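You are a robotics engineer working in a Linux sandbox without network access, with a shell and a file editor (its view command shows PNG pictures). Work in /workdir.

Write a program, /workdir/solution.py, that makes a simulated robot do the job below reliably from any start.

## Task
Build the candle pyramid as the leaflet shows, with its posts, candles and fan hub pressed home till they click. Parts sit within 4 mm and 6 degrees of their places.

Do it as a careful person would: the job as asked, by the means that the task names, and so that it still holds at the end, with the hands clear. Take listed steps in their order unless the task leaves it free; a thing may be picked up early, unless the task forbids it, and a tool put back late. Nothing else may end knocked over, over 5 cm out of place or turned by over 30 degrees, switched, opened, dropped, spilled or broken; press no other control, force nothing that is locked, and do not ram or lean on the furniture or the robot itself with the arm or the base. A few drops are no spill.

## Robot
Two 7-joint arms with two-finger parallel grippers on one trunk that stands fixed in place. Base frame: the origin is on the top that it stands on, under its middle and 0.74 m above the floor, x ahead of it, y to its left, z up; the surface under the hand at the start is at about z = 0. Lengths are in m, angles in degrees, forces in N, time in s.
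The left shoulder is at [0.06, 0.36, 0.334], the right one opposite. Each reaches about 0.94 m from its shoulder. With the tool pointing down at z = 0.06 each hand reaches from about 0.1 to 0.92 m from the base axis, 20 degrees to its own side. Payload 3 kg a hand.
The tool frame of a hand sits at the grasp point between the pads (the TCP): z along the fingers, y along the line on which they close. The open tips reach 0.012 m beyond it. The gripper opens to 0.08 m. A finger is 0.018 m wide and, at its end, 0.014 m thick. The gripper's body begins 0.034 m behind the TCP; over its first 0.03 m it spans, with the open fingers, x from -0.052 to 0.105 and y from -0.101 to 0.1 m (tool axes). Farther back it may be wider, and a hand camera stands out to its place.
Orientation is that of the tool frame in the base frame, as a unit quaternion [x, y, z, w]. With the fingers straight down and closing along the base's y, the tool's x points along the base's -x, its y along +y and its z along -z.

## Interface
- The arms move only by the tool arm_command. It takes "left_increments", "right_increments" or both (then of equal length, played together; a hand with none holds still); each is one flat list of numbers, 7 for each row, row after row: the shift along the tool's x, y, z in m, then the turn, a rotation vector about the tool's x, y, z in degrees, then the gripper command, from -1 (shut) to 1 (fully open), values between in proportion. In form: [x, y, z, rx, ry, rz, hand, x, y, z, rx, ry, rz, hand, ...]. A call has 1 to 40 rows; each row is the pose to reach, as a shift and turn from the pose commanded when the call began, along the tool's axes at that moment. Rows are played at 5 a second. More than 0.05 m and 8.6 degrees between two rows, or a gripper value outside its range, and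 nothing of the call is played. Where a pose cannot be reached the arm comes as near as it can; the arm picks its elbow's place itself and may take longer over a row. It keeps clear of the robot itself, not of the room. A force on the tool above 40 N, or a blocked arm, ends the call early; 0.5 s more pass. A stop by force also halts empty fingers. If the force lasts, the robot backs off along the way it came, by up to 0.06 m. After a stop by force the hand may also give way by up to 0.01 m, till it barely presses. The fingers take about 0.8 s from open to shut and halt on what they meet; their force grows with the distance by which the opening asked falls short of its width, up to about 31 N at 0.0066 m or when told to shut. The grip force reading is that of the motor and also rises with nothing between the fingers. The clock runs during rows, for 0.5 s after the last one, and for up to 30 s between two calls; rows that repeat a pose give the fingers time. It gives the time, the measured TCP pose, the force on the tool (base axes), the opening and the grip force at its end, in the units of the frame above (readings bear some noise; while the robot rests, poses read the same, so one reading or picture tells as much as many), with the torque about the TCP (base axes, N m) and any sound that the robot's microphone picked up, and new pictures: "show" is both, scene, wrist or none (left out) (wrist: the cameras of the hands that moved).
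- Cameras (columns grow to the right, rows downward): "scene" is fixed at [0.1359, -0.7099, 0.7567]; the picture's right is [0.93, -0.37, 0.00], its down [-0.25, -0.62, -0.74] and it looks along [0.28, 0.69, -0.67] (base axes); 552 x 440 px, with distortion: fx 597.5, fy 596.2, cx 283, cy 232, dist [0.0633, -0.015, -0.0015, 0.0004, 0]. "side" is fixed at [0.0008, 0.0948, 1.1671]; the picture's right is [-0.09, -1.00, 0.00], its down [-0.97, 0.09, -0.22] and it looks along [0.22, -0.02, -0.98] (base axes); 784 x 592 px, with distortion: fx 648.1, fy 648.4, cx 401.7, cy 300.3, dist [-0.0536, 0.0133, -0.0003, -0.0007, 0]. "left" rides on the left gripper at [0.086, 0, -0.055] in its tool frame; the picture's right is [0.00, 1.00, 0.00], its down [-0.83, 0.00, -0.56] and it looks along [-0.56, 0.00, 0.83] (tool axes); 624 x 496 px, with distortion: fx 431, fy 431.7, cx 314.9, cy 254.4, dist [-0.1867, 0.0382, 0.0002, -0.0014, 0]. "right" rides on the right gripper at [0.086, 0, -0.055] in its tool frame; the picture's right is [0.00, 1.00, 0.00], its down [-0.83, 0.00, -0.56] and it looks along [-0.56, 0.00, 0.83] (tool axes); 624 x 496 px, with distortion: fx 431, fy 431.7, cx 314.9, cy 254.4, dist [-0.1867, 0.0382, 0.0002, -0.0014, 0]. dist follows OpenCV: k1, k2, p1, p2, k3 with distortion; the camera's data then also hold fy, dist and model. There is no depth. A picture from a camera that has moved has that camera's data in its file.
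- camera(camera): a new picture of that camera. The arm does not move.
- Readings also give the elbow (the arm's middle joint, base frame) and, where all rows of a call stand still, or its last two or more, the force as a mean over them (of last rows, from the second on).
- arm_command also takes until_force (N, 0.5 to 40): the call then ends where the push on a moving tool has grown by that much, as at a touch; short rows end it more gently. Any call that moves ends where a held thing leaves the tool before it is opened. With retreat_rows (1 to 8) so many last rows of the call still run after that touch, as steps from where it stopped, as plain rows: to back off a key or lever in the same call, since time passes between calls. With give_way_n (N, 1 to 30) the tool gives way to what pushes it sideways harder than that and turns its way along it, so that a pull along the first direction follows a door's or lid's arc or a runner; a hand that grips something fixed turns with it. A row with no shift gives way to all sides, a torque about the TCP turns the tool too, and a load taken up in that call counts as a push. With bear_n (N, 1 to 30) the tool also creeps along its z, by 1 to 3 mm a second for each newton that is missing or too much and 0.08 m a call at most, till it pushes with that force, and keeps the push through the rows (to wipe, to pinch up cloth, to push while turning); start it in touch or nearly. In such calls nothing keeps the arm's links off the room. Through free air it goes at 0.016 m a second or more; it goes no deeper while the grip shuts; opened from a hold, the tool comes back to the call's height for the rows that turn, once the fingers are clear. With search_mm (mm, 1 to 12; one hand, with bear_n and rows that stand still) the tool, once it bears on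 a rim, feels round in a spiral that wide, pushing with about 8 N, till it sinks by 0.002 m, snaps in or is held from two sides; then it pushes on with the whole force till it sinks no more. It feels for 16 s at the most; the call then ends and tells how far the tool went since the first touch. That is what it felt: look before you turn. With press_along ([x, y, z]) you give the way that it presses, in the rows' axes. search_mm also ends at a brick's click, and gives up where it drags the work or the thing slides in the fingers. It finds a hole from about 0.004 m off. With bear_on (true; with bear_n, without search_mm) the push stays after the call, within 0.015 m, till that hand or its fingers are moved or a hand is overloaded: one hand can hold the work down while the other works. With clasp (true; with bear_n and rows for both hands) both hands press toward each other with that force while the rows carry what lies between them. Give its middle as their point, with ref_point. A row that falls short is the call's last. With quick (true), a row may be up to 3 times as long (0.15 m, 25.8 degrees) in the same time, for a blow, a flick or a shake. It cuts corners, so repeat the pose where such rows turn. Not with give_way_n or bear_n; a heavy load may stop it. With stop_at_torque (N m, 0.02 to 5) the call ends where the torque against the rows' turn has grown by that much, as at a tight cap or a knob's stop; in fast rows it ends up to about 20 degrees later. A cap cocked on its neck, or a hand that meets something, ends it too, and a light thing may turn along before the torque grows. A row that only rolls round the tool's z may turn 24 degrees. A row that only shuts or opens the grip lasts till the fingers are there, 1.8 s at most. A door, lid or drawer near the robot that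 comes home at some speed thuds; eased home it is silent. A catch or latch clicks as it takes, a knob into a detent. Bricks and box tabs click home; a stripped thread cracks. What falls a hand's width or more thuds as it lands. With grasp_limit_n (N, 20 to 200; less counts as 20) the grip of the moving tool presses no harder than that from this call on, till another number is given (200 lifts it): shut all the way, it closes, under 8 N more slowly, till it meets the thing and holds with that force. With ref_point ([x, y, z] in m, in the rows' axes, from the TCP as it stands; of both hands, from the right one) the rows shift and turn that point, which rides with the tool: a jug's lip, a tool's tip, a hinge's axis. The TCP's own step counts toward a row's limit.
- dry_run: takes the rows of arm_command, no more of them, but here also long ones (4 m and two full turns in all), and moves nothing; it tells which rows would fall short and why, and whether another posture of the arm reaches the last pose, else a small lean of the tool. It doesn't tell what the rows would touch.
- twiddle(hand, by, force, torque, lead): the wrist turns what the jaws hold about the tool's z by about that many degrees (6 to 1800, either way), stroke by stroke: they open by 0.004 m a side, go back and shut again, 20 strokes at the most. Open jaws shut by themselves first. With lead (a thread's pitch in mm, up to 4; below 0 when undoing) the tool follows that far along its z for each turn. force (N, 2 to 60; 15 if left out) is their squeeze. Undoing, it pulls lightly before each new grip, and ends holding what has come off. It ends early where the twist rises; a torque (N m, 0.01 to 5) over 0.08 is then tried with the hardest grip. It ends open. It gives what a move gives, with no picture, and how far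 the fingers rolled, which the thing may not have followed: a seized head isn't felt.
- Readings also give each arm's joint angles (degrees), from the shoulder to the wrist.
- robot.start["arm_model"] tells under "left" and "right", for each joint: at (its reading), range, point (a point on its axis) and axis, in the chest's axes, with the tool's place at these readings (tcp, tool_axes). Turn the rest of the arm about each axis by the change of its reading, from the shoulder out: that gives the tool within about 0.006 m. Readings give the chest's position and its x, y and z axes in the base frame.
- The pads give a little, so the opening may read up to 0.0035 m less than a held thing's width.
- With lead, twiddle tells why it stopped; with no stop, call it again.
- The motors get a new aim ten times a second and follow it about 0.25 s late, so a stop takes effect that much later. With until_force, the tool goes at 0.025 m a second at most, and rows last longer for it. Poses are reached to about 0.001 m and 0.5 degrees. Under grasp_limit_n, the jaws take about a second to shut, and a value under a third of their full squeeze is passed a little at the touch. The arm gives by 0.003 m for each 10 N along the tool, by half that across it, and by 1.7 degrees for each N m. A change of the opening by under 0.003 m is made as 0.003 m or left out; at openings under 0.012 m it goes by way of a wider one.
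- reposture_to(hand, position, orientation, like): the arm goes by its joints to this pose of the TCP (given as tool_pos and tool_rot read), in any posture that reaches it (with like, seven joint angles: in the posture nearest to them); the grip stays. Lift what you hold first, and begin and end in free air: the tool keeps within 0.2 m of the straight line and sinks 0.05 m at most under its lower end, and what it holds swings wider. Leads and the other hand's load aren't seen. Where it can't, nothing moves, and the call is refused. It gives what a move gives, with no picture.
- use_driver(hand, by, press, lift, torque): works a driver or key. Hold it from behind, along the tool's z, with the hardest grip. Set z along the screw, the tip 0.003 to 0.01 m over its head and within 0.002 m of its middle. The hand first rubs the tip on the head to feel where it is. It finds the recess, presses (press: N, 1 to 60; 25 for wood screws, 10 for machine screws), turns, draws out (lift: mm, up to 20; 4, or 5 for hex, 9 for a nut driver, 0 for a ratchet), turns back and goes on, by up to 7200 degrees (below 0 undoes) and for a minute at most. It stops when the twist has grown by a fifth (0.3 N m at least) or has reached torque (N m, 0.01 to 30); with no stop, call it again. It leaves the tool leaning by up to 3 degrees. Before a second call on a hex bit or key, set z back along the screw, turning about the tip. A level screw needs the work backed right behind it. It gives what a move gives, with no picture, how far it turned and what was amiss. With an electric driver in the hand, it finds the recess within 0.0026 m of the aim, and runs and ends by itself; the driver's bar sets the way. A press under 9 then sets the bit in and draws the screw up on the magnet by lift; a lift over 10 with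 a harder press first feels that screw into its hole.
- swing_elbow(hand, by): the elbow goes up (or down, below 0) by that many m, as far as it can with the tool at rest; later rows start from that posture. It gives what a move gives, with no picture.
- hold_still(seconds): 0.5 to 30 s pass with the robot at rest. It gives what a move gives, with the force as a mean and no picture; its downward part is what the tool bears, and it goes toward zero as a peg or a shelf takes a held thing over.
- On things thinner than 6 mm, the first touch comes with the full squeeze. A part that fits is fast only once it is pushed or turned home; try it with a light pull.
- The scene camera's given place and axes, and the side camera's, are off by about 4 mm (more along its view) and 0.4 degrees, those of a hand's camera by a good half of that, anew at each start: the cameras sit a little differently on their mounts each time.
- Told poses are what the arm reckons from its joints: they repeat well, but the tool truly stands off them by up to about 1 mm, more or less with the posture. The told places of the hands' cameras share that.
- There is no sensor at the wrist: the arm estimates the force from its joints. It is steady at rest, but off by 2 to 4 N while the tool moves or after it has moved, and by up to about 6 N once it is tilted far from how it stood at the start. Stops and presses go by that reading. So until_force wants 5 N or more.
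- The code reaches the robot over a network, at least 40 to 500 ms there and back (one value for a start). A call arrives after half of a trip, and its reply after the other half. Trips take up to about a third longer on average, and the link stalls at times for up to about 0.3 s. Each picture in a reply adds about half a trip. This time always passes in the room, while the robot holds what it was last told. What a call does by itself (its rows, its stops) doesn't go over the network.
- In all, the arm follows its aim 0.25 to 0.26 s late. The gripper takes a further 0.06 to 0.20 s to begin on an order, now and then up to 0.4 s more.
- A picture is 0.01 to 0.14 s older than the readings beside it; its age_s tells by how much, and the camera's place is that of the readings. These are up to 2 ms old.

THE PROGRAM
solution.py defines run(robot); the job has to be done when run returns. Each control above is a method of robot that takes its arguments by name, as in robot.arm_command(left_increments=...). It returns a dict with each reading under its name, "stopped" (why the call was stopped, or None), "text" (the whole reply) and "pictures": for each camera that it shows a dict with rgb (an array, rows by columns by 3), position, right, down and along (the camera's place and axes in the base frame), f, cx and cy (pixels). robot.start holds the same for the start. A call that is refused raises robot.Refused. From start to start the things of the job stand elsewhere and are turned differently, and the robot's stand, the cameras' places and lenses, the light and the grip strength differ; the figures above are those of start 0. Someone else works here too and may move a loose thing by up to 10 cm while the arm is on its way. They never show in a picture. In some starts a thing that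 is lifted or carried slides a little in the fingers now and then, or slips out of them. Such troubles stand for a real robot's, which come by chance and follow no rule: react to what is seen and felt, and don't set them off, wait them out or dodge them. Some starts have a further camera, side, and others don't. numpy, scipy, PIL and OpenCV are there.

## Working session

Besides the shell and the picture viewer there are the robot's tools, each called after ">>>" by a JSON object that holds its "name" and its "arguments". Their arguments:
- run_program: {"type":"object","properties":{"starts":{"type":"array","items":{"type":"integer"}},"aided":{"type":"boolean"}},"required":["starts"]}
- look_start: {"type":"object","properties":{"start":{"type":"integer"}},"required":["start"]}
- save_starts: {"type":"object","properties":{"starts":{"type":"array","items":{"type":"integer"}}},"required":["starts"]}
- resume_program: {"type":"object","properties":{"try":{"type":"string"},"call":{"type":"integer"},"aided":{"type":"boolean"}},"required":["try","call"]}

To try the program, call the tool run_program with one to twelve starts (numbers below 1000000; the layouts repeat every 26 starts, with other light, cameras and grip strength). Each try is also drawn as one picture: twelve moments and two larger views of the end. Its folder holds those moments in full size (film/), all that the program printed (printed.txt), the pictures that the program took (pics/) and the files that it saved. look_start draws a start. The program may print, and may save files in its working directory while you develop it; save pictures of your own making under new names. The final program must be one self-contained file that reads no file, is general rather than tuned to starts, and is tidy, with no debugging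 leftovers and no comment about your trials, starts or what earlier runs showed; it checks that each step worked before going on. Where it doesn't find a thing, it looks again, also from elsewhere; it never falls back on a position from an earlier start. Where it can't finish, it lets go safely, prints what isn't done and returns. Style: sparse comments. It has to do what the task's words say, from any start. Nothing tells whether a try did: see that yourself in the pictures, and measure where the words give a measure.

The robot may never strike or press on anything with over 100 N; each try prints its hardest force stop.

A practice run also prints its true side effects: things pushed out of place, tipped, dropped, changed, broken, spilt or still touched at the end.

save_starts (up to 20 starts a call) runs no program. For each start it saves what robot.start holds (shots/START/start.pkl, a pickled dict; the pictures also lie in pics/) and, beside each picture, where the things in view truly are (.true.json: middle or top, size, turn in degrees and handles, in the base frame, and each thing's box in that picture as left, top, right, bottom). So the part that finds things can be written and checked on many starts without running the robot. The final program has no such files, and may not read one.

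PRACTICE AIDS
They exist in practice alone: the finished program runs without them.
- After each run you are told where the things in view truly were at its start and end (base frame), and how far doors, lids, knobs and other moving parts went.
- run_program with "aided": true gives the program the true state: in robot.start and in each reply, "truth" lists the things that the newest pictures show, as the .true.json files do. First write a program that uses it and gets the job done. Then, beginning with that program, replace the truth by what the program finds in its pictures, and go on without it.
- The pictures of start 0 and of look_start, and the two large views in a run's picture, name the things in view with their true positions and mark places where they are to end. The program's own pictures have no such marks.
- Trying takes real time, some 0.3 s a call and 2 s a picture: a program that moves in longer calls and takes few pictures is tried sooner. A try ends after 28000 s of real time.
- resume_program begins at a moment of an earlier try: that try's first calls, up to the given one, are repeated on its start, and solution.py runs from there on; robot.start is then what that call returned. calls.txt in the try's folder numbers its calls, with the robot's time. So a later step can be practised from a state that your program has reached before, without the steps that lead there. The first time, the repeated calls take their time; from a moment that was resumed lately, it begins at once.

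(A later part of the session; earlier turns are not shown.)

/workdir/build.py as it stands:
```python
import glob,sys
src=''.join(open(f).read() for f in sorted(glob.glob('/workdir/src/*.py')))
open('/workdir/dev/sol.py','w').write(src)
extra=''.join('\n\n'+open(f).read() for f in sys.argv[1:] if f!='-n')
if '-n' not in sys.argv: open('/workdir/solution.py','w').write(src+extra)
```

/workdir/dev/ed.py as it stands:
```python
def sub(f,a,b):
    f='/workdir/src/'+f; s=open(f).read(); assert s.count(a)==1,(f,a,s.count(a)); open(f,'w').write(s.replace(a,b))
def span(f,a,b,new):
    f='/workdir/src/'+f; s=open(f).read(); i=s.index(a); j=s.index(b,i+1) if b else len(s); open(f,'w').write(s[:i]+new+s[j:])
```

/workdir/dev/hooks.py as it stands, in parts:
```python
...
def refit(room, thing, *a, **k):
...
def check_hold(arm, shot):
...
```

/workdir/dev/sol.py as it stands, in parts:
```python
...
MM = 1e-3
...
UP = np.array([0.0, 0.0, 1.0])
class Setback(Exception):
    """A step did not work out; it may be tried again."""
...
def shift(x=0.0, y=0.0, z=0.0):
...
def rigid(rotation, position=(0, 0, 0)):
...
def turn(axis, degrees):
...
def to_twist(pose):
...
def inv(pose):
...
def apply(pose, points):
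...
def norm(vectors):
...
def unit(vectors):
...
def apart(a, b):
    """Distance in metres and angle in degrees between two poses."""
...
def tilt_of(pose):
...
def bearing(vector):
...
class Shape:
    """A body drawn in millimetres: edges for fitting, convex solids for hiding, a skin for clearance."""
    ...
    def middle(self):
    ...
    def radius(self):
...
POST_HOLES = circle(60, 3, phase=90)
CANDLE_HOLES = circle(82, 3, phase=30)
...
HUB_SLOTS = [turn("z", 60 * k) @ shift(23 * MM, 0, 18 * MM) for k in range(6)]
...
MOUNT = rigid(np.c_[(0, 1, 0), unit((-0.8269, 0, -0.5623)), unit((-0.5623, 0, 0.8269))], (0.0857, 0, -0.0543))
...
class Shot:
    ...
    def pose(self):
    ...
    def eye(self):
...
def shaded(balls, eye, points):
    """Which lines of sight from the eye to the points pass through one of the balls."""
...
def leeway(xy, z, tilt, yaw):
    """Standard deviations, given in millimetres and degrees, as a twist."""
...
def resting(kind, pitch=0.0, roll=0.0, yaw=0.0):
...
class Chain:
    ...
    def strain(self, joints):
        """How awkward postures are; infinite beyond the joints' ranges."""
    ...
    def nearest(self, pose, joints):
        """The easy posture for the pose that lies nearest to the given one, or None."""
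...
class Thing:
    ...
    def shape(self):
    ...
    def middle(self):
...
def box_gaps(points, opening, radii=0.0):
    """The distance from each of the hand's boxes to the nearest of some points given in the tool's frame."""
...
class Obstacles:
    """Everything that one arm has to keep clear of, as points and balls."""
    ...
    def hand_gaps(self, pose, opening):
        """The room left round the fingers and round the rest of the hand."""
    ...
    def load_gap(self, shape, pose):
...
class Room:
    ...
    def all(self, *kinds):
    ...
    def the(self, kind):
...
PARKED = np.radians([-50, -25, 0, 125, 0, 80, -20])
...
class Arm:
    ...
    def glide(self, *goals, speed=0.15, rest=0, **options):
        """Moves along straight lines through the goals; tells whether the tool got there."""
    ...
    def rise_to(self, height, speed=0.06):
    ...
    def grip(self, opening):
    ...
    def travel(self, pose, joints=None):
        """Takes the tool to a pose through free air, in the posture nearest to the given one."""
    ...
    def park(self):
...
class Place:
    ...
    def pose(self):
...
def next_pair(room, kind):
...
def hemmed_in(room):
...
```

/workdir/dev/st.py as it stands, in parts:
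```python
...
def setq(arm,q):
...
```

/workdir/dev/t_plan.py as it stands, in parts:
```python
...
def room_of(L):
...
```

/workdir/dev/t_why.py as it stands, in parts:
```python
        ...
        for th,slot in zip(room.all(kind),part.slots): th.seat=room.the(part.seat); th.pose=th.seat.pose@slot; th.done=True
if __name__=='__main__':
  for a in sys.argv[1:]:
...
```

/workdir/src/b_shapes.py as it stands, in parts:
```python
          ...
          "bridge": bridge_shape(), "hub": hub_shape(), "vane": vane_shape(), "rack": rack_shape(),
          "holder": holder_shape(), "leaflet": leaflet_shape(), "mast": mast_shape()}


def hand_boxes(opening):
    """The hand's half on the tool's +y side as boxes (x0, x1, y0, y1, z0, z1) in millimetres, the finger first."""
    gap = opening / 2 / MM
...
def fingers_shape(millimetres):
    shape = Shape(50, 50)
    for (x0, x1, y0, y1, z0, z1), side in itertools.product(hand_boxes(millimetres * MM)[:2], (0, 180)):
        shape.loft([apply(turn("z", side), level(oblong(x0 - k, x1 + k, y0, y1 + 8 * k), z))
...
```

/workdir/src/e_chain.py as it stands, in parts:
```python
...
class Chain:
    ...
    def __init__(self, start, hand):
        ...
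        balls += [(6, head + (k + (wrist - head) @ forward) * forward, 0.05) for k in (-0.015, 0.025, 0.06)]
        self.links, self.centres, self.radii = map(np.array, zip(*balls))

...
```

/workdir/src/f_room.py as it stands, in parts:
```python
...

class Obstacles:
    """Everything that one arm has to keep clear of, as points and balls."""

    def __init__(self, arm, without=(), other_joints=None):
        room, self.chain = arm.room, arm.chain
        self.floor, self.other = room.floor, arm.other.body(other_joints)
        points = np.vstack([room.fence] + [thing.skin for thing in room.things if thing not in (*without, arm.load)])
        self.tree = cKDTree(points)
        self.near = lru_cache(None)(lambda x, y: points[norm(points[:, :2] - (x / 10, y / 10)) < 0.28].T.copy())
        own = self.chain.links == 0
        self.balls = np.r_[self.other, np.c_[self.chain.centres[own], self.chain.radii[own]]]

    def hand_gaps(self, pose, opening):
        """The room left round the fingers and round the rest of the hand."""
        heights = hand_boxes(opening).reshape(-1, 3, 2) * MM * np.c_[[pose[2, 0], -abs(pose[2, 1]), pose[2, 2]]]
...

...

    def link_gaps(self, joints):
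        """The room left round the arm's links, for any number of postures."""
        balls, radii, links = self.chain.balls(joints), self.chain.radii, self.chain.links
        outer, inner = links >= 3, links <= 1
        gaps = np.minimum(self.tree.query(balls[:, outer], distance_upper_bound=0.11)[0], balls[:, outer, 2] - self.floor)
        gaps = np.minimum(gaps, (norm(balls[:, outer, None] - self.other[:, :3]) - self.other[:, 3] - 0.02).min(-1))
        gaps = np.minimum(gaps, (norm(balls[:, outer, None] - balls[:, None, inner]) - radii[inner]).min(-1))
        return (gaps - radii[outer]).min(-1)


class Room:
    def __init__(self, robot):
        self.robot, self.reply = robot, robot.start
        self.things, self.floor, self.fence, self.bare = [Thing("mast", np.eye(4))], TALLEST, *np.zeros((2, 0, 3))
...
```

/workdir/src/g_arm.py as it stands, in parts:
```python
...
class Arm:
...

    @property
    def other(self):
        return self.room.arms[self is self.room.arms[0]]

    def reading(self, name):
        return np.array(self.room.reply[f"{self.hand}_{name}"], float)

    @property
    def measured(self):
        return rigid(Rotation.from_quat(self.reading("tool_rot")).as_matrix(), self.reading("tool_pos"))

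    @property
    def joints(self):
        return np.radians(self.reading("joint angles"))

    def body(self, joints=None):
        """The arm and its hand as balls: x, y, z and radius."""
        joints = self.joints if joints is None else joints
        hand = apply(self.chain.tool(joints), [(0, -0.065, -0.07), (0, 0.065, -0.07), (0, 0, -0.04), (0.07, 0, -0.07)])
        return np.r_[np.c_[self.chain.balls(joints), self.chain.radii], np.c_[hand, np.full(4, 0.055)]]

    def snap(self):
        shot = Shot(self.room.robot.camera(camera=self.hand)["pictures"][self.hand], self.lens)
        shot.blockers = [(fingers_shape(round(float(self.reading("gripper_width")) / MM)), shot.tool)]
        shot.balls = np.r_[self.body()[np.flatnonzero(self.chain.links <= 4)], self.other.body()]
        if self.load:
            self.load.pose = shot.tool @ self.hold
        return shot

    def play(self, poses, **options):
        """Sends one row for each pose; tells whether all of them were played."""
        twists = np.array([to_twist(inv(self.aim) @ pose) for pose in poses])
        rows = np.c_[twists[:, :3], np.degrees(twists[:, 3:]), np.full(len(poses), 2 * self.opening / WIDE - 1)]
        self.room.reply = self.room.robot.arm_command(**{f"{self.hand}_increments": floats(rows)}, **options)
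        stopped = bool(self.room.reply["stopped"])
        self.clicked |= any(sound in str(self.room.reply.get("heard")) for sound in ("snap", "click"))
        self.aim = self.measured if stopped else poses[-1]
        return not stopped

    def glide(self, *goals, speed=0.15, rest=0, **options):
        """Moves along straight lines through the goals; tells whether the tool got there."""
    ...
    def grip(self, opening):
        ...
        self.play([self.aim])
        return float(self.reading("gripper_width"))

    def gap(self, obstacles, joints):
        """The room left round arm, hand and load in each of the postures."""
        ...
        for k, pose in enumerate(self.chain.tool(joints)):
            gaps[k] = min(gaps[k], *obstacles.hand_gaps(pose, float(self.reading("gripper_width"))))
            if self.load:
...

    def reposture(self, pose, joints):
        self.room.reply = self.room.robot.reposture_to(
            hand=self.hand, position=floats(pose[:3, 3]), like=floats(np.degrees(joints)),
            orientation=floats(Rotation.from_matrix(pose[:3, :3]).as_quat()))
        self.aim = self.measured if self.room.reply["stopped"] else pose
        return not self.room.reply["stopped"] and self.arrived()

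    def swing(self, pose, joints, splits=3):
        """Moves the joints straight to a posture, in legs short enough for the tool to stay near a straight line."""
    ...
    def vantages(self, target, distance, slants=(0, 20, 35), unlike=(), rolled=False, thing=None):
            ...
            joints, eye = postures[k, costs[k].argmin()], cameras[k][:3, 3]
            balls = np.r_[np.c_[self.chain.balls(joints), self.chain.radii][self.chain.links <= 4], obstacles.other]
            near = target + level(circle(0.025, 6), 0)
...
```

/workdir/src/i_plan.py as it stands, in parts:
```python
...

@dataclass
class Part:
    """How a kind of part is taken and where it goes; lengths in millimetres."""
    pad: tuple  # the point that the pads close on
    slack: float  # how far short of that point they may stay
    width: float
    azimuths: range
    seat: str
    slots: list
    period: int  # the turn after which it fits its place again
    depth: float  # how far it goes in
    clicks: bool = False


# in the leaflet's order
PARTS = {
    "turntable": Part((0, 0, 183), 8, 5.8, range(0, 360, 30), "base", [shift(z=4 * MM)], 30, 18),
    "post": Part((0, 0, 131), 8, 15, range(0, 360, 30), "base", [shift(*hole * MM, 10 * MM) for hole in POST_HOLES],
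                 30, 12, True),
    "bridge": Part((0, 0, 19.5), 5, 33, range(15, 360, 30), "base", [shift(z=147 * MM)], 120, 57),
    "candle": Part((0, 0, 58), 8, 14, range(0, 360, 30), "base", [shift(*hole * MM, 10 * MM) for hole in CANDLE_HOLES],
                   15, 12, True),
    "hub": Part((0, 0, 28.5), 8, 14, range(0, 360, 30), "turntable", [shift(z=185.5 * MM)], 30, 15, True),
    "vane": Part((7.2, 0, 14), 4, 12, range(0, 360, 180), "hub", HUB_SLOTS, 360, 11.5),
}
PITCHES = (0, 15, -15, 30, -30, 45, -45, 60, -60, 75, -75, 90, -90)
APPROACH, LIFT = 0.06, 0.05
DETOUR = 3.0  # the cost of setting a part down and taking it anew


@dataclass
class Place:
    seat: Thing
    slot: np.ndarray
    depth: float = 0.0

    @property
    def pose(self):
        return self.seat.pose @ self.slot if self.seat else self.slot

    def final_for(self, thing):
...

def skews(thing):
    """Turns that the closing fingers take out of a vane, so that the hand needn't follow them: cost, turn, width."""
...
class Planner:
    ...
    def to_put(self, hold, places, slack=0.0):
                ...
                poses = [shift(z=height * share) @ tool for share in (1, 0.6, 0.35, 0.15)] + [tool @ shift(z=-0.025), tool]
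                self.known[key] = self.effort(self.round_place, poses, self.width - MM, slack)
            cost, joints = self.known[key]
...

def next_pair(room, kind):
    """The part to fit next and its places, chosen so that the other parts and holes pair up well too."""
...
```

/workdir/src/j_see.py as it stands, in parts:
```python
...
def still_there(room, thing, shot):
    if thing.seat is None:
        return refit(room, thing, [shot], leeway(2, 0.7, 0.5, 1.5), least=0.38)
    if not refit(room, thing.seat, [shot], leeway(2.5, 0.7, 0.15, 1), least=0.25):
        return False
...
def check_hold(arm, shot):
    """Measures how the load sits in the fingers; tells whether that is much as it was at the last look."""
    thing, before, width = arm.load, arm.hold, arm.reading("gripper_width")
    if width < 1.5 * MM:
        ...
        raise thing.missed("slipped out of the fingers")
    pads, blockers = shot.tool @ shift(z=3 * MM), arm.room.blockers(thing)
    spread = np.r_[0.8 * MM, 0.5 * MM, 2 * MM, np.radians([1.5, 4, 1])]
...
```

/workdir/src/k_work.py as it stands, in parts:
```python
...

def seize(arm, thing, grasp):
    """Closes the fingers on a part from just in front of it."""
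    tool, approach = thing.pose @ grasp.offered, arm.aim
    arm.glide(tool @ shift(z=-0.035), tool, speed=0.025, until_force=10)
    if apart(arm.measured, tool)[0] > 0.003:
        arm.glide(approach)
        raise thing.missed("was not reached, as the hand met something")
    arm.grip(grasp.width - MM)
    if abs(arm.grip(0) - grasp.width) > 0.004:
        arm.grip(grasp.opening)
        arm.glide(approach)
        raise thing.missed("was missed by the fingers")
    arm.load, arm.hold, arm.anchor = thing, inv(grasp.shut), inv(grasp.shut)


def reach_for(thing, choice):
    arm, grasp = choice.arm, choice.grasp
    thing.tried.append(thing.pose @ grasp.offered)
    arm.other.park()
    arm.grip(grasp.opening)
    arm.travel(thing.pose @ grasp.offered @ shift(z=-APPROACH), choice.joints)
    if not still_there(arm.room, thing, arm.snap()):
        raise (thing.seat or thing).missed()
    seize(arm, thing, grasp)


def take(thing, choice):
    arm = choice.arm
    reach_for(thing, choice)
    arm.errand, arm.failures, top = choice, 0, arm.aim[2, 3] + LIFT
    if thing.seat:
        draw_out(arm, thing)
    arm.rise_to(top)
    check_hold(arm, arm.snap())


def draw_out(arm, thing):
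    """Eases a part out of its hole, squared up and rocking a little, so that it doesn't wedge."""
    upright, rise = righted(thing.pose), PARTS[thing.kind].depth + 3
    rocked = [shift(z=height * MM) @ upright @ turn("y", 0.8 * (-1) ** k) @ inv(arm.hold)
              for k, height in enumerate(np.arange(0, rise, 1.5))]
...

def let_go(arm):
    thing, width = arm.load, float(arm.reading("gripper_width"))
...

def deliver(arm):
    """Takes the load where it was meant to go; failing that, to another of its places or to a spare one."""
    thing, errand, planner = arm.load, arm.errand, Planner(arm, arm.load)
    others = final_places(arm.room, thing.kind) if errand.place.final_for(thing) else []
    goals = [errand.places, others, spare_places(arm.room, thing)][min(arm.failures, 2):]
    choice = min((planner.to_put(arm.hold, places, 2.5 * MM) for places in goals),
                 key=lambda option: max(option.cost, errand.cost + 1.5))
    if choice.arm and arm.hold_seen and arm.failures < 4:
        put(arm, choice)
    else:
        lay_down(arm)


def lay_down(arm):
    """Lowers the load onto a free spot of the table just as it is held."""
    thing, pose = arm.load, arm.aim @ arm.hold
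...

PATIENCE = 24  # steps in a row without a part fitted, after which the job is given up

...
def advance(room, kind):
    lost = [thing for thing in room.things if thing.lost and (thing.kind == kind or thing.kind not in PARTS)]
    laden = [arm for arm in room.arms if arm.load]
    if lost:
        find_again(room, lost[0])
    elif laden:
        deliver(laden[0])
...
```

View /workdir/v/m.png

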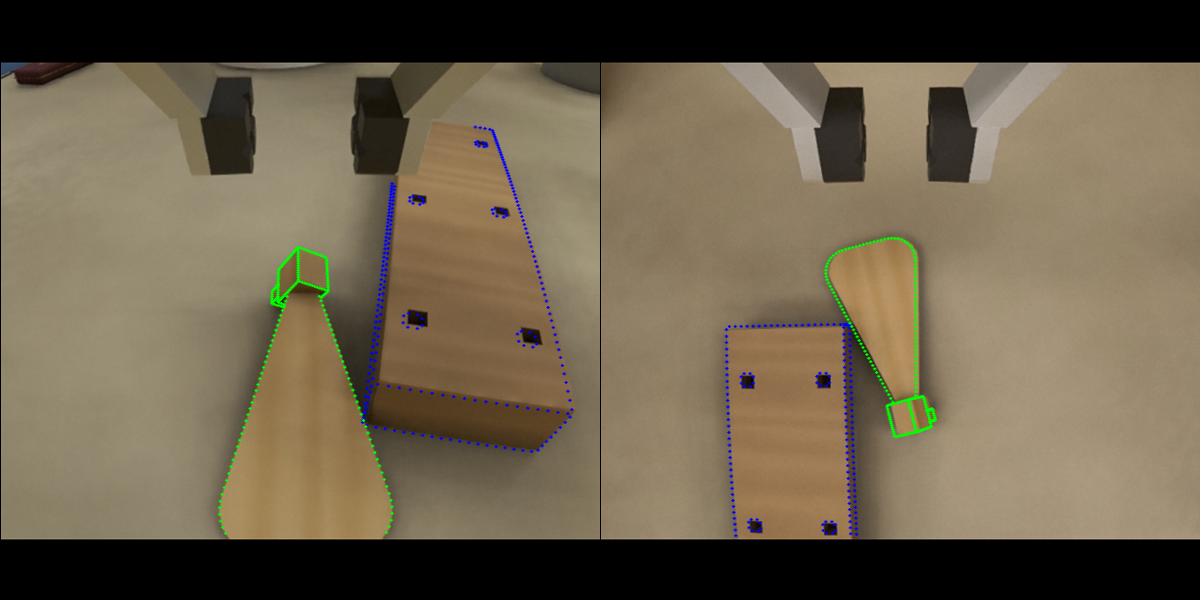

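```bash
cd /workdir && cp -r src dev/src_022 && cd dev && python - <<'E'
from ed import *
sub('b_shapes.py','    shape = Shape(50, 50)\n','    shape = Shape(50, 4)\n')
sub('e_chain.py','''        self.links, self.centres''','''        balls += [(7, apply(self.tcp, ball[:3]), ball[3]) for ball in PALM]
        self.links, self.centres''')
sub('b_shapes.py','''"mast": mast_shape()}
''','''"mast": mast_shape()}
# the hand as the robot keeps it clear of itself, in balls (x, y, z, radius), and the room that it leaves round them
PALM = np.array([(0, y, -0.08, 0.055) for y in (-0.07, 0, 0.07)] + [(0.085, 0, -0.066, 0.035)])
BERTH = 0.02
''')
span('f_room.py','class Obstacles:','    def hand_gaps','''class Obstacles:
    """Everything that one arm has to keep clear of, as points and balls."""

    def __init__(self, arm, without=(), other_joints=None):
        room, other, self.chain = arm.room, arm.other, arm.chain
        joints = other.joints if other_joints is None else other_joints
        self.floor, self.other = room.floor, other.body(joints)
        points = [thing.skin for thing in room.things if thing not in (*without, arm.load)]
        points = np.vstack([*points, room.fence, apply(other.chain.tool(joints), other.fingers.skin)])
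        self.tree = cKDTree(points)
        self.near = lru_cache(None)(lambda x, y: points[norm(points[:, :2] - (x / 10, y / 10)) < 0.28].T.copy())
        self.balls = np.r_[self.other, arm.body(arm.joints)[self.chain.links == 0]]

''')
span('f_room.py','    def link_gaps','\n\nclass Room','''    def link_gaps(self, joints):
        """The room left round the arm's links, for any number of postures."""
        balls, radii, links = self.chain.balls(joints), self.chain.radii, self.chain.links
        outer, inner = balls[:, links >= 3], balls[:, None, links <= 1]
        things = np.minimum(self.tree.query(outer, distance_upper_bound=0.11)[0], outer[..., 2] - self.floor)
        robot = np.minimum((norm(outer[:, :, None] - self.other[:, :3]) - self.other[:, 3]).min(-1),
                           (norm(outer[:, :, None] - inner) - radii[links <= 1]).min(-1)) - BERTH
        return (np.where(links[links >= 3] == 7, robot, np.minimum(robot, things)) - radii[links >= 3]).min(-1)
''')
span('g_arm.py','    def body(self','    def glide','''    @property
    def width(self):
        return float(self.reading("gripper_width"))

    @property
    def fingers(self):
        return fingers_shape(round(self.width / MM))

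    def body(self, joints):
        """The arm and its hand as balls: x, y, z and radius."""
        return np.c_[self.chain.balls(joints), self.chain.radii]

    def snap(self):
        shot = Shot(self.room.robot.camera(camera=self.hand)["pictures"][self.hand], self.lens)
        shot.blockers = [(self.fingers, shot.tool), (self.other.fingers, self.other.measured)]
        shot.balls = np.r_[self.body(self.joints)[self.chain.links <= 4], self.other.body(self.other.joints)]
        return shot

    def note(self, reply, pose):
        """Takes in the reply to a move; tells whether the move ran to its end."""
        self.room.reply, stopped = reply, reply["stopped"]
        self.clicked |= any(sound in str(reply.get("heard")) for sound in ("snap", "click"))
        self.aim = self.measured if stopped else pose
        if thing := self.load:
            thing.pose = self.measured @ self.hold
            if "left the tool" in str(stopped):
                self.room.reply = self.room.robot.hold_still(seconds=1)
            if self.width < MM:
                self.load = None
                raise thing.missed("slipped out of the fingers")
        return not stopped

    def play(self, poses, **options):
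        """Sends one row for each pose; tells whether all of them were played."""
        twists = np.array([to_twist(inv(self.aim) @ pose) for pose in poses])
        rows = np.c_[twists[:, :3], np.degrees(twists[:, 3:]), np.full(len(poses), 2 * self.opening / WIDE - 1)]
        return self.note(self.room.robot.arm_command(**{f"{self.hand}_increments": floats(rows)}, **options), poses[-1])

''')
sub('g_arm.py','''        return float(self.reading("gripper_width"))

    def gap''','''        return self.width

    def gap''')
sub('g_arm.py','pose, float(self.reading("gripper_width"))))','pose, self.width))')
span('g_arm.py','    def reposture','    def swing','''    def reposture(self, pose, joints):
        reply = self.room.robot.reposture_to(hand=self.hand, position=floats(pose[:3, 3]), like=floats(np.degrees(joints)),
                                             orientation=floats(Rotation.from_matrix(pose[:3, :3]).as_quat()))
        return self.note(reply, pose) and self.arrived()

''')
sub('g_arm.py','np.r_[np.c_[self.chain.balls(joints), self.chain.radii][self.chain.links <= 4], obstacles.other]','np.r_[self.body(joints)[self.chain.links <= 4], obstacles.other]')
E
grep -h "left the tool" ../runs/*/log.txt | cut -c1-140; grep -h -A3 "left the tool" ../runs/022_start1[01]4/log.txt | cut -c1-150 | head -20
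```

```text
 200.0 c87    ! arm_command stopped in row 5 (right hand): the held thing left the tool; the comma heard None F [-0.4, 0.2, -2.4] z 0.2317
 818.8 c342    ! arm_command stopped in row 5 (left hand): the held thing left the tool; the comman heard None F [-0.5, -0.7, -0.5] z 0.0657
 280.3 c135    ! reposture_to stopped (left hand): the held thing left the tool; the commanded pose  heard thud F [0.3, 2.7, -1.9] z 0.3253
 575.1 c288    ! arm_command stopped in row 1 (right hand): the held thing left the tool; the comma heard None F [0.9, -0.8, -0.5] z 0.0158
 200.0 c87    ! arm_command stopped in row 5 (right hand): the held thing left the tool; the comma heard None F [-0.4, 0.2, -2.4] z 0.2317
 201.4 c88 snap 28 r res [ 0.6  0.6  0.7  0.1  0.1 -0. ] q [ 45 -14  36 150  34  33 -65]
 201.4 c88 SETBACK the turntable slipped out of the fingers
 201.4 c88 find_again FIND turntable [129.1  88.   44.9] [59.  -0.1  0.3]
--
 818.8 c342    ! arm_command stopped in row 5 (left hand): the held thing left the tool; the comman heard None F [-0.5, -0.7, -0.5] z 0.0657
 820.1 c343 snap 92 l res [ 0.4 -0.1  0.  -0.1  0.1 -0.1] q [  26   38   15  106    5   44 -168]
 820.1 c343 SETBACK the vane slipped out of the fingers
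 820.1 c343 find_again FIND vane [508.7 -53.5  50.4] [-22.7  10.2 -10.6]
--
 280.3 c135    ! reposture_to stopped (left hand): the held thing left the tool; the commanded pose  heard thud F [0.3, 2.7, -1.9] z 0.3253
 288.8 c136 SETBACK the left arm was held up on its way to [0.3 0.  0.4]
 288.8 c136 put PUT turntable cost 0.5 [349.    6.8   3.9] [-58.5   0.    0. ]
 292.6 c138 snap 39 l res [ 0.3  0.1 -0.4  0.  -0.1  0. ] q [  45  -21    6  128   -2   69 -132]
--
 575.1 c288    ! arm_command stopped in row 1 (right hand): the held thing left the tool; the comma heard None F [0.9, -0.8, -0.5] z 0.0158
 579.1 c291 snap 82 r res [-0.8  0.5 -0.1 -0.1  0.2 -0.1] q [ -38   12   20  154   29   18 -120]
 579.1 c291   f41 hold turntable [82] q0.59  d [-4.3  3.2 -0.2 -0.5  0.7 -0. ] -> pad [-0.2 -1.2  3.3] pitch -90.0 roll 0.9 w 5.0
 579.1 c291 put PUT turntable cost 1.1 [295.5 -18.4   4.5] [-148.1    0.2   -0.1]
```

```bash
cd /workdir/dev && python - <<'E'
from ed import *
span('i_plan.py','@dataclass\nclass Part:','@dataclass\nclass Place:','''@dataclass
class Pad:
    """A spot of a part that the fingers can close on, in millimetres."""
    point: tuple
    width: float
    slack: float = 8  # how far short of the spot they may stay
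    azimuths: range = range(0, 360, 30)


@dataclass
class Part:
    """How a kind of part is held and where it goes."""
    pad: Pad
    other_pad: Pad  # by which it is held out to the other hand
    seat: str
    slots: list
    period: int  # the turn after which it fits its place again
    depth: float  # how many millimetres it goes in
    clicks: bool = False


# in the leaflet's order
PARTS = {
    "turntable": Part(Pad((0, 0, 183), 5.8), Pad((0, 0, 102), 13), "base", [shift(z=4 * MM)], 30, 18),
    "post": Part(Pad((0, 0, 131), 15), Pad((0, 0, 62), 13), "base",
                 [shift(*hole * MM, 10 * MM) for hole in POST_HOLES], 30, 12, True),
    "bridge": Part(Pad((0, 0, 19.5), 33, 5, range(15, 360, 30)), Pad((0, 42, 4), 21, 5, range(90, 360, 180)), "base",
                   [shift(z=147 * MM)], 120, 57),
    "candle": Part(Pad((0, 0, 58), 14), Pad((0, 0, 18), 14), "base",
                   [shift(*hole * MM, 10 * MM) for hole in CANDLE_HOLES], 15, 12, True),
    "hub": Part(Pad((0, 0, 28.5), 14), Pad((0, 0, 4), 62, 14, range(30, 360, 60)), "turntable",
                [shift(z=185.5 * MM)], 30, 15, True),
    "vane": Part(Pad((7.2, 0, 14), 12, 4, range(0, 360, 180)), Pad((0, 0, -10.5), 5.8, 4, range(0, 360, 90)), "hub",
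                 HUB_SLOTS, 360, 11.5),
}
APPROACH, LIFT = 0.06, 0.05
DETOUR = 3.0  # the cost of taking a part a second time


''')
span('i_plan.py','def skews(thing):','def next_pair','''def skews(thing, pad):
    """Turns that the closing fingers take out of a vane, so that the hand needn't follow them: cost, turn, width."""
    if pad is not PARTS["vane"].pad or thing.seat or thing.pose[2, 3] > LIFT:
        return [(0, np.eye(4), 0)]
    aslant = np.clip(np.degrees(np.arctan2(thing.pose[2, 1], thing.pose[2, 2])), -32, 32)
    block = shift(4 * MM, 0, 10 * MM)
    return [(2 * abs(share - 0.75) + abs(yaw) / 12, block @ turn("XZ", (-share * aslant, yaw)) @ inv(block),
             0.2 * abs(share * aslant) + 0.4 * abs(yaw))
            for share in ((0.75, 1, 0.4, 0) if abs(aslant) > 8 else (0.75,)) for yaw in (0, 14, -14, 28, -28)]


def grasps(thing, pad):
    """All ways to take a thing by one of its pads, the surest first."""
    part, found, skewed = PARTS[thing.kind], [], skews(thing, pad)
    downhill = bearing(thing.pose[2]) if tilt_of(thing.pose) > 8 and pad.azimuths == Pad.azimuths else 0
    for azimuth, pitch, shallow in itertools.product(pad.azimuths, range(-165, 181, 15), range(4)):
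        aligned = shift(*np.array(pad.point) * MM) @ turn("ZY", (azimuth + downhill, 180 + pitch))
        shut = aligned @ shift(z=-(3 + shallow / 3 * pad.slack) * MM)
        slant = 180 - tilt_of(thing.pose @ shut)
        cost = 0.8 * (pitch != 0) + abs(pitch) / 30 + 0.3 * (thing.kind == "vane" and azimuth == 0)
        cost = 0.8 * shallow + (cost if pad is part.pad else slant / 60)
        if slant < 73 and box_gaps(apply(inv(shut), thing.shape.skin), (pad.width + 4) * MM).min() > 0:
            found += [Grasp(cost + extra + (margin < 12), skew @ shut, shut, pad.width * MM,
                            (pad.width + margin + wider) * MM) for margin in (12, 6) for extra, skew, wider in skewed]
    return sorted(found, key=lambda grasp: grasp.cost)


def handicap(kind, hold):
    """How ill a hold suits fitting: by the very fingertips, far aslant, or so that the camera sees the part end on."""
    pad = np.array(PARTS[kind].pad.point) * MM
    x, _, z = apply(hold, pad) / MM
    end_on = max(unit(apply(inv(hold), MOUNT[:3, 3]) - pad)[2], 0) ** 10
    slender = kind in ("post", "candle") or kind == "vane" and hold[1, 1] > 0
    shallow, aslant = np.hypot(x, max(z - 3, 0)) / PARTS[kind].pad.slack, (180 - tilt_of(hold)) / 50
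    return 2 * shallow ** 3 + aslant ** 4 + 4 * end_on * slender


class Planner:
    """Weighs the ways in which one arm can take a thing and put it somewhere."""

    def __init__(self, arm, thing):
        self.arm, self.thing, self.width, self.known = arm, thing, PARTS[thing.kind].pad.width * MM, {}
        self.round_thing = Obstacles(arm, [thing], PARKED)
        threaded = arm.room.all("turntable") if thing.kind == "bridge" else []
        self.round_place = Obstacles(arm, [thing, *threaded], PARKED)

    def effort(self, obstacles, poses, opening, slack=0.0, wary=1.0):
        """How awkward and how tight a way through the poses is, and the posture to begin it in."""
        fingers = body = np.inf
        for pose in poses[::-1]:
            fingers, body = np.minimum((fingers, body), obstacles.hand_gaps(pose, opening))
            if fingers < 0.3 * MM - slack or body < 3 * MM - slack:
                return np.inf, None
        postures = self.arm.chain.postures(np.array([*poses[:2], poses[-1]]), 8)
        costs = self.arm.chain.strain(postures).max(0)
        usable = np.argsort(costs)[:12]
        links = obstacles.link_gaps(np.nan_to_num(postures[:, usable]).reshape(-1, 7)).reshape(3, -1).min(0)
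        costs = costs[usable] + np.where(links < 0.004, np.inf, 2 * np.maximum(0, 1 - links / 0.03) ** 2)
        tight = 2 * max(0, 1 - body / 0.015) ** 2 + wary * max(0, 1 - fingers / 0.0035) ** 2
        repeats = sum(np.less(apart(poses[-1], tried), (0.02, 16)).all() for tried in self.thing.tried)
        return costs.min() + tight + 0.7 * repeats ** 2, postures[0, usable[costs.argmin()]]

    def to_take(self, grasp):
        tool = self.thing.pose @ grasp.offered
        poses = [tool @ shift(z=-APPROACH), shift(z=LIFT) @ tool, tool @ shift(z=-APPROACH / 2), tool]
        return self.effort(self.round_thing, poses, grasp.opening, wary=6)

    def to_put(self, hold, places, slack=0.0):
        best, tool_in_thing, awkward = Choice(), inv(hold), handicap(self.thing.kind, hold)
        for place in places:
            tool, height = place.pose @ tool_in_thing, hover_height(place)
            key = (tool.round(4) + 0.0).tobytes()
            if key not in self.known:
                poses = [shift(z=height * share) @ tool for share in (1, 0.6, 0.35, 0.15)] + [tool @ shift(z=-0.025), tool]
                self.known[key] = self.effort(self.round_place, poses, self.width - MM, slack)
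            cost, joints = self.known[key]
            if cost + awkward * bool(place.seat) < best.cost:
                best = Choice(cost + awkward * bool(place.seat), joints, self.arm, None, place)
        return best


def plan_moves(room, thing, goals, limit):
    """For each list of places, the arm and the grasp that get a thing there most easily, at a cost under the limit."""
    planners, best = [Planner(arm, thing) for arm in nearest_arms(room, thing.middle)], [Choice(limit)] * len(goals)
    for grasp, planner in itertools.product(grasps(thing, PARTS[thing.kind].pad), planners):
        if all(grasp.cost + 0.3 > choice.cost or not places for choice, places in zip(best, goals)):
            break
        taking, joints = planner.to_take(grasp)
        for k, places in enumerate(goals):
            if grasp.cost + taking + 0.1 < best[k].cost:
                putting = planner.to_put(inv(grasp.shut), places)
                choice = Choice(grasp.cost + taking + putting.cost, joints, planner.arm, grasp, putting.place, places)
                best[k] = choice if choice.cost < best[k].cost else best[k]
    return best


def plan_move(room, thing, places, limit=30.0):
    return plan_moves(room, thing, [places], limit)[0]


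def takeovers(arm, thing, places):
    """The ways in which an arm could take a part out of the other hand and put it down, the easiest first."""
    planner, spare, found = Planner(arm, thing), spare_places(arm.room, thing), []
    for grasp in grasps(Thing(thing.kind, shift(z=1)), PARTS[thing.kind].pad):
        if grasp.cost < 2.2:
            for extra, goal in ((0, places), (2 * DETOUR, spare[::3])):
                putting = planner.to_put(inv(grasp.shut), goal)
                found.append(Choice(extra + grasp.cost + putting.cost, None, arm, grasp, putting.place, goal))
    return sorted((choice for choice in found if choice.place), key=lambda choice: choice.cost)


def hands_clear(hold, width, grasp):
    """Whether a hand can make a grasp, and see what it grasps, while the other one has that hold on the part."""
    other = inv(hold @ grasp.offered)
    palm = np.c_[apply(other, PALM[:, :3]), PALM[:, 3]]
    between = norm(palm[:, None, :3] - PALM[:, :3]) - palm[:, 3:] - PALM[:, 3]
    fingers = apply(other, np.vstack([fingers_shape(round(width / MM) + wider).skin for wider in (0, 8)]))
    hidden = shaded(palm, MOUNT[:3, 3] - UP * APPROACH, np.zeros((1, 3)))[0]
    return between.min() > BERTH + 0.008 and box_gaps(fingers, grasp.opening).min() > 0.004 and not hidden


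def plan_relay(room, thing, places, limit):
    """The way to take a part by its other pad so that the other hand can take it over, at a cost under the limit."""
    best = Choice(limit)
    for arm in room.arms if limit > 1 else []:
        planner, seconds = Planner(arm, thing), takeovers(arm.other, thing, places)
        for grasp in grasps(thing, PARTS[thing.kind].other_pad):
            if seconds and grasp.cost + seconds[0].cost < best.cost:
                taking, joints = planner.to_take(grasp)
                for second in seconds:
                    cost = grasp.cost + taking + second.cost
                    if cost < best.cost and hands_clear(inv(grasp.shut), grasp.width, second.grasp):
                        best = Choice(cost, joints, arm, grasp, None, places)
    return best


def plan_meeting(giver, grasp):
    """Where one hand holds its load out for the other's grasp: its pose, its posture and the other's; or None."""
    thing, taker, own = giver.load, giver.other, inv(giver.hold)
    facing = Rotation.align_vectors([(0, -giver.side, 0)], [own[:3, 2] - grasp.shut[:3, 2]])[0].as_matrix()
    turns = np.array([turn("ZY", angles) for angles in itertools.product((-30, 0, 30), range(0, 360, 20))])
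    spots = np.array([shift(*spot) for spot in itertools.product((0.35, 0.48, 0.6), (-0.2, 0, 0.2), (0.2, 0.3, 0.42))])
    poses = (spots[:, None] @ turns).reshape(-1, 4, 4) @ rigid(facing) @ shift(*-grasp.shut[:3, 3])
    costs = 3 * poses[:, 2, 3] + (norm(poses[:, :2, 3] - giver.room.the("base").middle[:2]) < 0.2)
    for arm, tool in ((giver, own), (taker, grasp.shut)):
        costs += arm.chain.strain(arm.chain.postures(poses @ tool, 12)).min(1)
    planners = Planner(giver, thing), Planner(taker, thing)
    for pose in poses[np.argsort(costs)[:np.isfinite(costs).sum()]]:
        given, taken = ([pose @ tool @ shift(z=-back) for back in (0, APPROACH)] for tool in (own, grasp.shut))
        giving, joints = planners[0].effort(planners[0].round_thing, given, WIDE)
        if giving < 2.5 and planners[0].round_thing.load_gap(thing.shape, pose) > 0.03:
            taking, other_joints = planners[1].effort(Obstacles(taker, [thing], joints), taken[::-1], grasp.opening, 0.004)
            if taking < 5:
                return given[0], joints, other_joints
    return None


def plan_fetch(room, thing, places):
    """The way to take a part to its places or, where that is much easier, to a spare place or to the other hand."""
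    best, before = plan_move(room, thing, places), thing.pose
    cost = best.cost
    first = plan_move(room, thing, spare_places(room, thing), cost - DETOUR)
    if first.arm:
        thing.pose = first.place.pose
        second = plan_move(room, thing, places, min(cost - DETOUR - first.cost, 8 if places else 0))
        thing.pose = before
        if second.arm or not best.arm:
            best, cost = first, first.cost + DETOUR + second.cost
    relay = plan_relay(room, thing, places, cost - 2 * DETOUR)
    return relay if relay.arm else best


''')
sub('i_plan.py','''        self.arm, self.thing, self.width, self.known = arm, thing, PARTS[thing.kind].pad.width * MM, {}
''','''        self.arm, self.thing, self.known = arm, thing, {}
        self.width = arm.width if arm.load else (PARTS[thing.kind].pad.width - 1) * MM
''')
sub('i_plan.py','poses, self.width - MM, slack)','poses, self.width, slack)')

span('j_see.py','    thing, before, width = arm.load','    pads, blockers','    thing, before = arm.load, arm.hold\n')
sub('j_see.py','''        return refit(room, thing, [shot], leeway(2, 0.7, 0.5, 1.5), least=0.38)
''','''        aloft = any(arm.load for arm in room.arms)
        return refit(room, thing, [shot], leeway(1.5, 1.5, 1, 1) if aloft else leeway(2, 0.7, 0.5, 1.5), least=0.36)
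''')
span('k_work.py','def seize','def draw_out','''def seize(arm, thing, grasp):
    """Closes the fingers on a part from just in front of it; closes them anew if the part sticks askew."""
    tool, approach = thing.pose @ grasp.offered, arm.aim
    arm.glide(tool @ shift(z=-0.035), tool, speed=0.025, until_force=10)
    if apart(arm.measured, tool)[0] > 0.003:
        arm.glide(approach)
        raise thing.missed("was not reached, as the hand met something")
    for _ in range(3):
        if arm.grip(0) < grasp.width + 0.5 * MM and not arm.room.reply["stopped"]:
            break
        arm.grip(grasp.width + 0.005)
        arm.glide(tool, speed=0.025, until_force=10)
    if abs(arm.grip(0) - grasp.width) > 0.004:
        arm.grip(grasp.opening)
        arm.glide(approach)
        raise thing.missed("was missed by the fingers")
    arm.load, arm.hold, arm.anchor, thing.lost = thing, inv(grasp.shut), inv(grasp.shut), False


def take(thing, choice):
    arm, grasp = choice.arm, choice.grasp
    thing.tried.append(thing.pose @ grasp.offered)
    if not arm.other.load:
        arm.other.park()
    arm.grip(grasp.opening)
    arm.travel(thing.pose @ grasp.offered @ shift(z=-APPROACH), choice.joints)
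    if not still_there(arm.room, thing, arm.snap()):
        raise (thing.seat or thing).missed()
    seize(arm, thing, grasp)
    arm.errand, arm.failures, top = choice, 0, arm.aim[2, 3] + LIFT
    if thing.seat:
        draw_out(arm, thing)
    if arm.other.load:
        let_go(arm.other, APPROACH, 0)
    else:
        arm.rise_to(top)
    check_hold(arm, arm.snap())


def hand_over(giver):
    """Holds the load out and has the other hand take it by the pad by which it is fitted."""
    thing = giver.load
    giver.failures += 1
    giver.other.park()
    options = (choice for choice in takeovers(giver.other, thing, giver.errand.places)
               if hands_clear(giver.hold, giver.width, choice.grasp))
    for choice in itertools.islice(options, 6):
        if meeting := plan_meeting(giver, choice.grasp):
            pose, joints, choice.joints = meeting
            giver.travel(pose, joints)
            if not check_hold(giver, giver.snap()) and giver.hold_seen:
                raise Setback(f"the {thing.kind} slid in the fingers")
            return take(thing, choice)
    raise Setback(f"the other hand can't take the {thing.kind} over")


''')
span('k_work.py','def let_go','def put','''def let_go(arm, back=0.025, up=0.045):
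    thing, arm.load = arm.load, None
    arm.grip(arm.width + (0.004 if thing.kind == "vane" and thing.done else 0.008))
    clear = arm.aim @ shift(z=-back)
    arm.glide(clear, shift(z=up) @ clear, speed=0.05)


''')
span('k_work.py','def deliver','def lay_down','''def deliver(arm):
    """Takes the load where it was meant to go; failing that, to another of its places or to a spare one."""
    thing, errand, planner = arm.load, arm.errand, Planner(arm, arm.load)
    if arm.failures >= 4:
        return lay_down(arm)
    if not errand.place:
        return hand_over(arm)
    others = final_places(arm.room, thing.kind) if errand.place.final_for(thing) else []
    goals = [errand.places, others, spare_places(arm.room, thing)][min(arm.failures, 2):]
    choice = min((planner.to_put(arm.hold, places, 2.5 * MM) for places in goals),
                 key=lambda option: max(option.cost, errand.cost + 1.5))
    return put(arm, choice) if choice.arm and arm.hold_seen else lay_down(arm)


''')
sub('k_work.py','PATIENCE = 24','PATIENCE = 40')
span('k_work.py','    lost = [thing for thing in room.things if thing.lost and (','    if lost:','''    laden = [arm for arm in room.arms if arm.load]
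    lost = [thing for thing in room.things if thing.lost and (thing.kind == kind or thing.kind not in PARTS)
            and not any(arm.load is thing for arm in laden)]
''')
E
cd .. && python build.py dev/hooks.py && python dev/lint.py; grep -n "upside_down\|PITCHES\|\.width\b" src/*.py dev/hooks.py | grep -v "self.width\|grasp.width\|pad.width\|arm.width\|giver.width\|shot.width"
```

```text
unused ['_NAMES', 'traceback'] long []
```

```bash
cd /workdir && sed -i 's/PARTS\[thing.kind\].pad)/PARTS[thing.kind].pad.point)/' dev/hooks.py && python - <<'E'
s=open('dev/t_plan.py').read()
i=s.index("if __name__")
s=s[:i]+'''def pick(room,th,c):
    arm=c.arm; o=tell(c,th.kind)
    if not arm.other.load: o+=go(arm.other,arm.other.chain.tool(PARKED),PARKED)
    room.reply[arm.hand+'_gripper_width']=c.grasp.opening
    tool=th.pose@c.grasp.offered; o+=go(arm,tool@shift(z=-APPROACH),c.joints); q=arm.chain.nearest(shift(z=0 if arm.other.load else LIFT)@tool,arm.joints); setq(arm,q)
    arm.load,arm.hold=th,inv(c.grasp.shut); room.reply[arm.hand+'_gripper_width']=c.grasp.width-MM; arm.errand=c
    if arm.other.load:
        g=arm.other; g.load=None; setq(g,g.chain.nearest(g.aim@shift(z=-APPROACH),g.joints)); o+=go(g,g.chain.tool(PARKED),PARKED)
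    return o
def do(room,th,pl):
    c=plan_fetch(room,th,pl); arm=c.arm
    if arm is None or len(th.tried)>5: room.things.remove(th); return ' NONE'
    o=pick(room,th,c); th.seat=None
    if not c.place:
        for n,c in enumerate(itertools.islice((c for c in takeovers(arm.other,th,pl) if hands_clear(arm.hold,arm.width,c.grasp)),6)):
            if m:=plan_meeting(arm,c.grasp): break
        else: arm.load=None; room.things.remove(th); return o+' NOMEET'
        c.joints=m[2]; o+=' @%d%s'%(n,(m[0][:3,3]*100).round().astype(int))+go(arm,m[0],m[1]); th.pose=m[0]@arm.hold; o+=pick(room,th,c); arm=c.arm
    p=Planner(arm,th).to_put(arm.hold,[c.place]); o+=go(arm,shift(z=hover_height(c.place))@c.place.pose@c.grasp.shut,p.joints); arm.load=None
    th.pose,th.seat=c.place.pose,c.place.seat; th.done=th.seat is room.the(PARTS[th.kind].seat)
    if not th.done: o+='>'; th.tried+=[np.eye(4)]*2
    return o
if __name__=='__main__':
  for L in ([int(a) for a in sys.argv[1:]] or sorted(int(f.split('/')[-1][:-4]) for f in glob.glob('/workdir/dev/rooms/*.pkl'))):
    room=room_of(L); t=time.time(); o=''
    for kind in PARTS:
        o+=' |'+kind[:2]
        while any(not x.done for x in room.all(kind)):
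            o+=do(room,*((h,[]) if kind=='turntable' and (h:=hemmed_in(room)) else next_pair(room,kind)))
    print(L,'%.0fs'%(time.time()-t),o,flush=True)
'''
open('dev/t_plan.py','w').write(s)
E
cat > dev/t_relay.py <<'E'
from t_why import *
rng=np.random.default_rng(int(sys.argv[1]))
LIES=[('turntable',resting('turntable',103.4,0,30)),('post',resting('post',90)),('candle',resting('candle',90)),('bridge',resting('bridge',180)),('hub',resting('hub',90)),('hub',resting('hub',129.7)),('vane',resting('vane',5.4,150))]
for L in sys.argv[2:]:
  for kind,lie in LIES:
    room=built(int(L),kind); th=room.all(kind)[0]; th.seat=None
    while True:
        p=shift(*rng.choice(room.bare))@turn('z',rng.uniform(0,360))@lie; room.things.remove(th)
        ok=cKDTree(np.vstack([t.skin for t in room.things])).query(apply(p,th.shape.skin))[0].min()>.02 and norm(p[:3,3]-room.the('base').middle)<.35; room.things.append(th)
        if ok: break
    th.pose=p; t=time.time(); o=do(room,th,final_places(room,kind)); print(L,kind,(p[:2,3]*100).round(),'%.0fs'%(time.time()-t),o,flush=True)
E
python build.py dev/hooks.py; cd dev; (timeout 550 python t_relay.py 0 0 4 > /tmp/r1.txt 2>&1 &) ; timeout 560 python t_plan.py 12 0 16; cat /tmp/r1.txt
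```

```text
0 turntable [68. 22.] 8s  NONE
0 post [ 5. 14.] 17s  l10.4/60
0 candle [68. 14.] 7s  NONE
0 bridge [22. 39.] 15s  NONE
0 hub [13. 18.] 15s  r4.1/120 @0[ 48 -24  20] l0.1
0 hub [68.  1.] 6s  NONE
0 vane [ 9. 18.] 13s  r2.7/-180r(slow) @0[ 61 -23  20] l0.1
4 turntable [13. 16.] 7s  NONE
4 post [76. 11.] 16s  l4.4/105 @0[ 58 -14  17] r0.1
4 candle [13. -5.] 10s  NONE
4 bridge [18. 20.] 29s  NONE
4 hub [18.  3.] 9s  NONE
4 hub [ 60. -10.] 14s  r0.6/135 @0[ 59 -23  19] l0.2
4 vane [13.  7.] 7s  NONE
```

```bash
cd /workdir/dev && cat > tmp_a.py <<'E'
from t_why import *
for kind,lie in [('turntable',resting('turntable',103.4,0,30)),('post',resting('post',90)),('candle',resting('candle',90)),('bridge',resting('bridge',180)),('hub',resting('hub',90)),('hub',resting('hub',129.7)),('vane',resting('vane',5.4,150))]:
    room=built(0,kind); th=room.all(kind)[0]; th.seat=None; th.pose=shift(.5,-.55)@lie; pl=final_places(room,kind); arm=room.arms[1]
    t=time.time(); S=takeovers(arm.other,th,pl); t1=time.time()-t; P=Planner(arm,th)
    G=[(g,P.to_take(g)[0]) for g in grasps(th,PARTS[kind].other_pad)]; ok=sorted([x for x in G if np.isfinite(x[1])],key=lambda x:x[0].cost+x[1])
    print(kind,len(S),'%.1fs'%t1,len(G),len(ok))
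    for g,c in ok[:4]:
        s=next((s for s in S if hands_clear(inv(g.shut),g.width,s.grasp)),None)
        best=[]
        for z in S[:12]:
            other=inv(inv(g.shut)@z.grasp.offered); palm=np.c_[apply(other,PALM[:,:3]),PALM[:,3]]
            best.append(((norm(palm[:,None,:3]-PALM[:,:3])-palm[:,3:]-PALM[:,3]).min(),box_gaps(apply(other,fingers_shape(round(g.width/MM)+8).skin),z.grasp.opening).min()))
        print('   %.1f %.1f tilt %.0f'%(g.cost,c,180-tilt_of(g.shut)),s and round(s.cost,1),np.array(max(best))*1000)
E
python tmp_a.py
```

```text
turntable 264 2.4s 290 88
   0.2 0.0 tilt 90 0.1 [73.81 25.  ]
   0.5 0.1 tilt 75 0.1 [53.52 25.  ]
   0.2 0.4 tilt 90 1.6 [14.89 25.  ]
   0.5 0.4 tilt 75 None [-11.93  25.  ]
post 264 4.0s 520 38
   1.6 0.1 tilt 90 0.1 [65.8 25. ]
   0.8 1.1 tilt 90 0.1 [64.48 25.  ]
   1.6 0.5 tilt 90 2.5 [10.07 25.  ]
   0.8 1.5 tilt 90 2.5 [ 8.11 25.  ]
candle 168 2.8s 608 36
   1.6 0.1 tilt 90 0.9 [41.43 21.98]
   1.6 0.5 tilt 90 2.3 [-6.52 21.98]
   2.4 0.1 tilt 90 0.9 [43.   22.17]
   2.6 0.0 tilt 75 1.7 [22.73 18.32]
bridge 118 7.8s 126 94
   0.0 0.2 tilt 180 0.1 [74.19 -1.18]
   0.0 0.2 tilt 180 0.1 [74.19 -1.18]
   0.2 0.2 tilt 165 0.1 [69.85  1.24]
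   0.2 0.3 tilt 165 0.1 [64.44 15.64]
hub 108 1.6s 260 96
   2.2 0.1 tilt 75 2.4 [12.24  8.45]
   2.1 0.1 tilt 90 0.1 [31.71 10.19]
   2.2 0.3 tilt 75 2.4 [12.24  8.45]
   2.3 0.1 tilt 90 0.1 [28.71  9.9 ]
hub 108 2.1s 424 192
   0.4 0.1 tilt 120 0.1 [55.43  8.56]
   0.4 0.3 tilt 135 0.1 [66.25  8.39]
   0.4 0.4 tilt 120 0.1 [55.43  8.56]
   0.4 0.5 tilt 120 0.1 [33.02  8.56]
vane 19 1.8s 232 124
   0.3 0.2 tilt 165 0.1 [66.55  8.91]
   0.3 0.3 tilt 165 0.1 [80.36  8.91]
   0.8 0.2 tilt 105 None [20.91  8.99]
   0.5 0.4 tilt 180 0.1 [81.97  9.4 ]
```

```bash
cd /workdir/dev && sed -i 's/^            o+=do(room,\*\(.*\))$/            t1=time.time(); d=do(room,*\1); o+=d\n            if os.environ.get("V"): print(d,"%.0fs"%(time.time()-t1),flush=True)/' t_plan.py && sed -i 's/ok=cKDTree(np.vstack(\[t.skin for t in room.things\])).query(apply(p,th.shape.skin))/ok=cKDTree(np.vstack([t.skin[:,:2] for t in room.things])).query(apply(p,th.shape.skin)[:,:2])/' t_relay.py; (timeout 280 python t_relay.py 1 0 4 > /tmp/r1.txt 2>&1 &) ; V=1 timeout 280 python t_plan.py 12; cat /tmp/r1.txt
```

```text
 l2.4/-30 7s
 l2.1 34s
 l2.7/30 33s
 l8.7/60 37s
 l3.2/-30 6s
 l2.1/15 38s
 l3.7/30 29s
 l2.0> 52s
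0 turntable [22. 18.] 6s  NONE
0 post [34. 43.] 14s  l4.6/90 @0[ 57 -15  16] r0.3
0 candle [18. 10.] 12s  r2.9/90 @0[ 62 -23  18] l0.9
0 bridge [13. 10.] 25s  r2.2/165 @0[ 60 -22  16] l0.1
0 hub [ 5. 10.] 10s  r9.1/60
0 hub [ 9. 10.] 9s  r1.2/-120 @0[ 60 -23  19] l0.1
0 vane [18. 18.] 10s  r2.4/-150r @0[ 48 -23  19] l0.1
4 turntable [76.  3.] 11s  r2.6/-105 @0[ 64 -25  15] l0.1
4 post [ 68. -18.] 14s  r2.7/-105 @0[ 64 -25  16] l0.3
4 candle [72. 20.] 16s  l2.7/90 @0[62 23 18] r0.9
4 bridge [ 68. -18.] 25s  r0.2/-180 @0[ 64 -22  21] l0.1
4 hub [72. 11.] 4s  r6.8/45
4 hub [ 68. -14.] 10s  r0.7/-135 @0[ 59 -23  19] l0.2
4 vane [30. 24.] 10s  r1.5/135 @0[ 60 -23  19] l0.1
```

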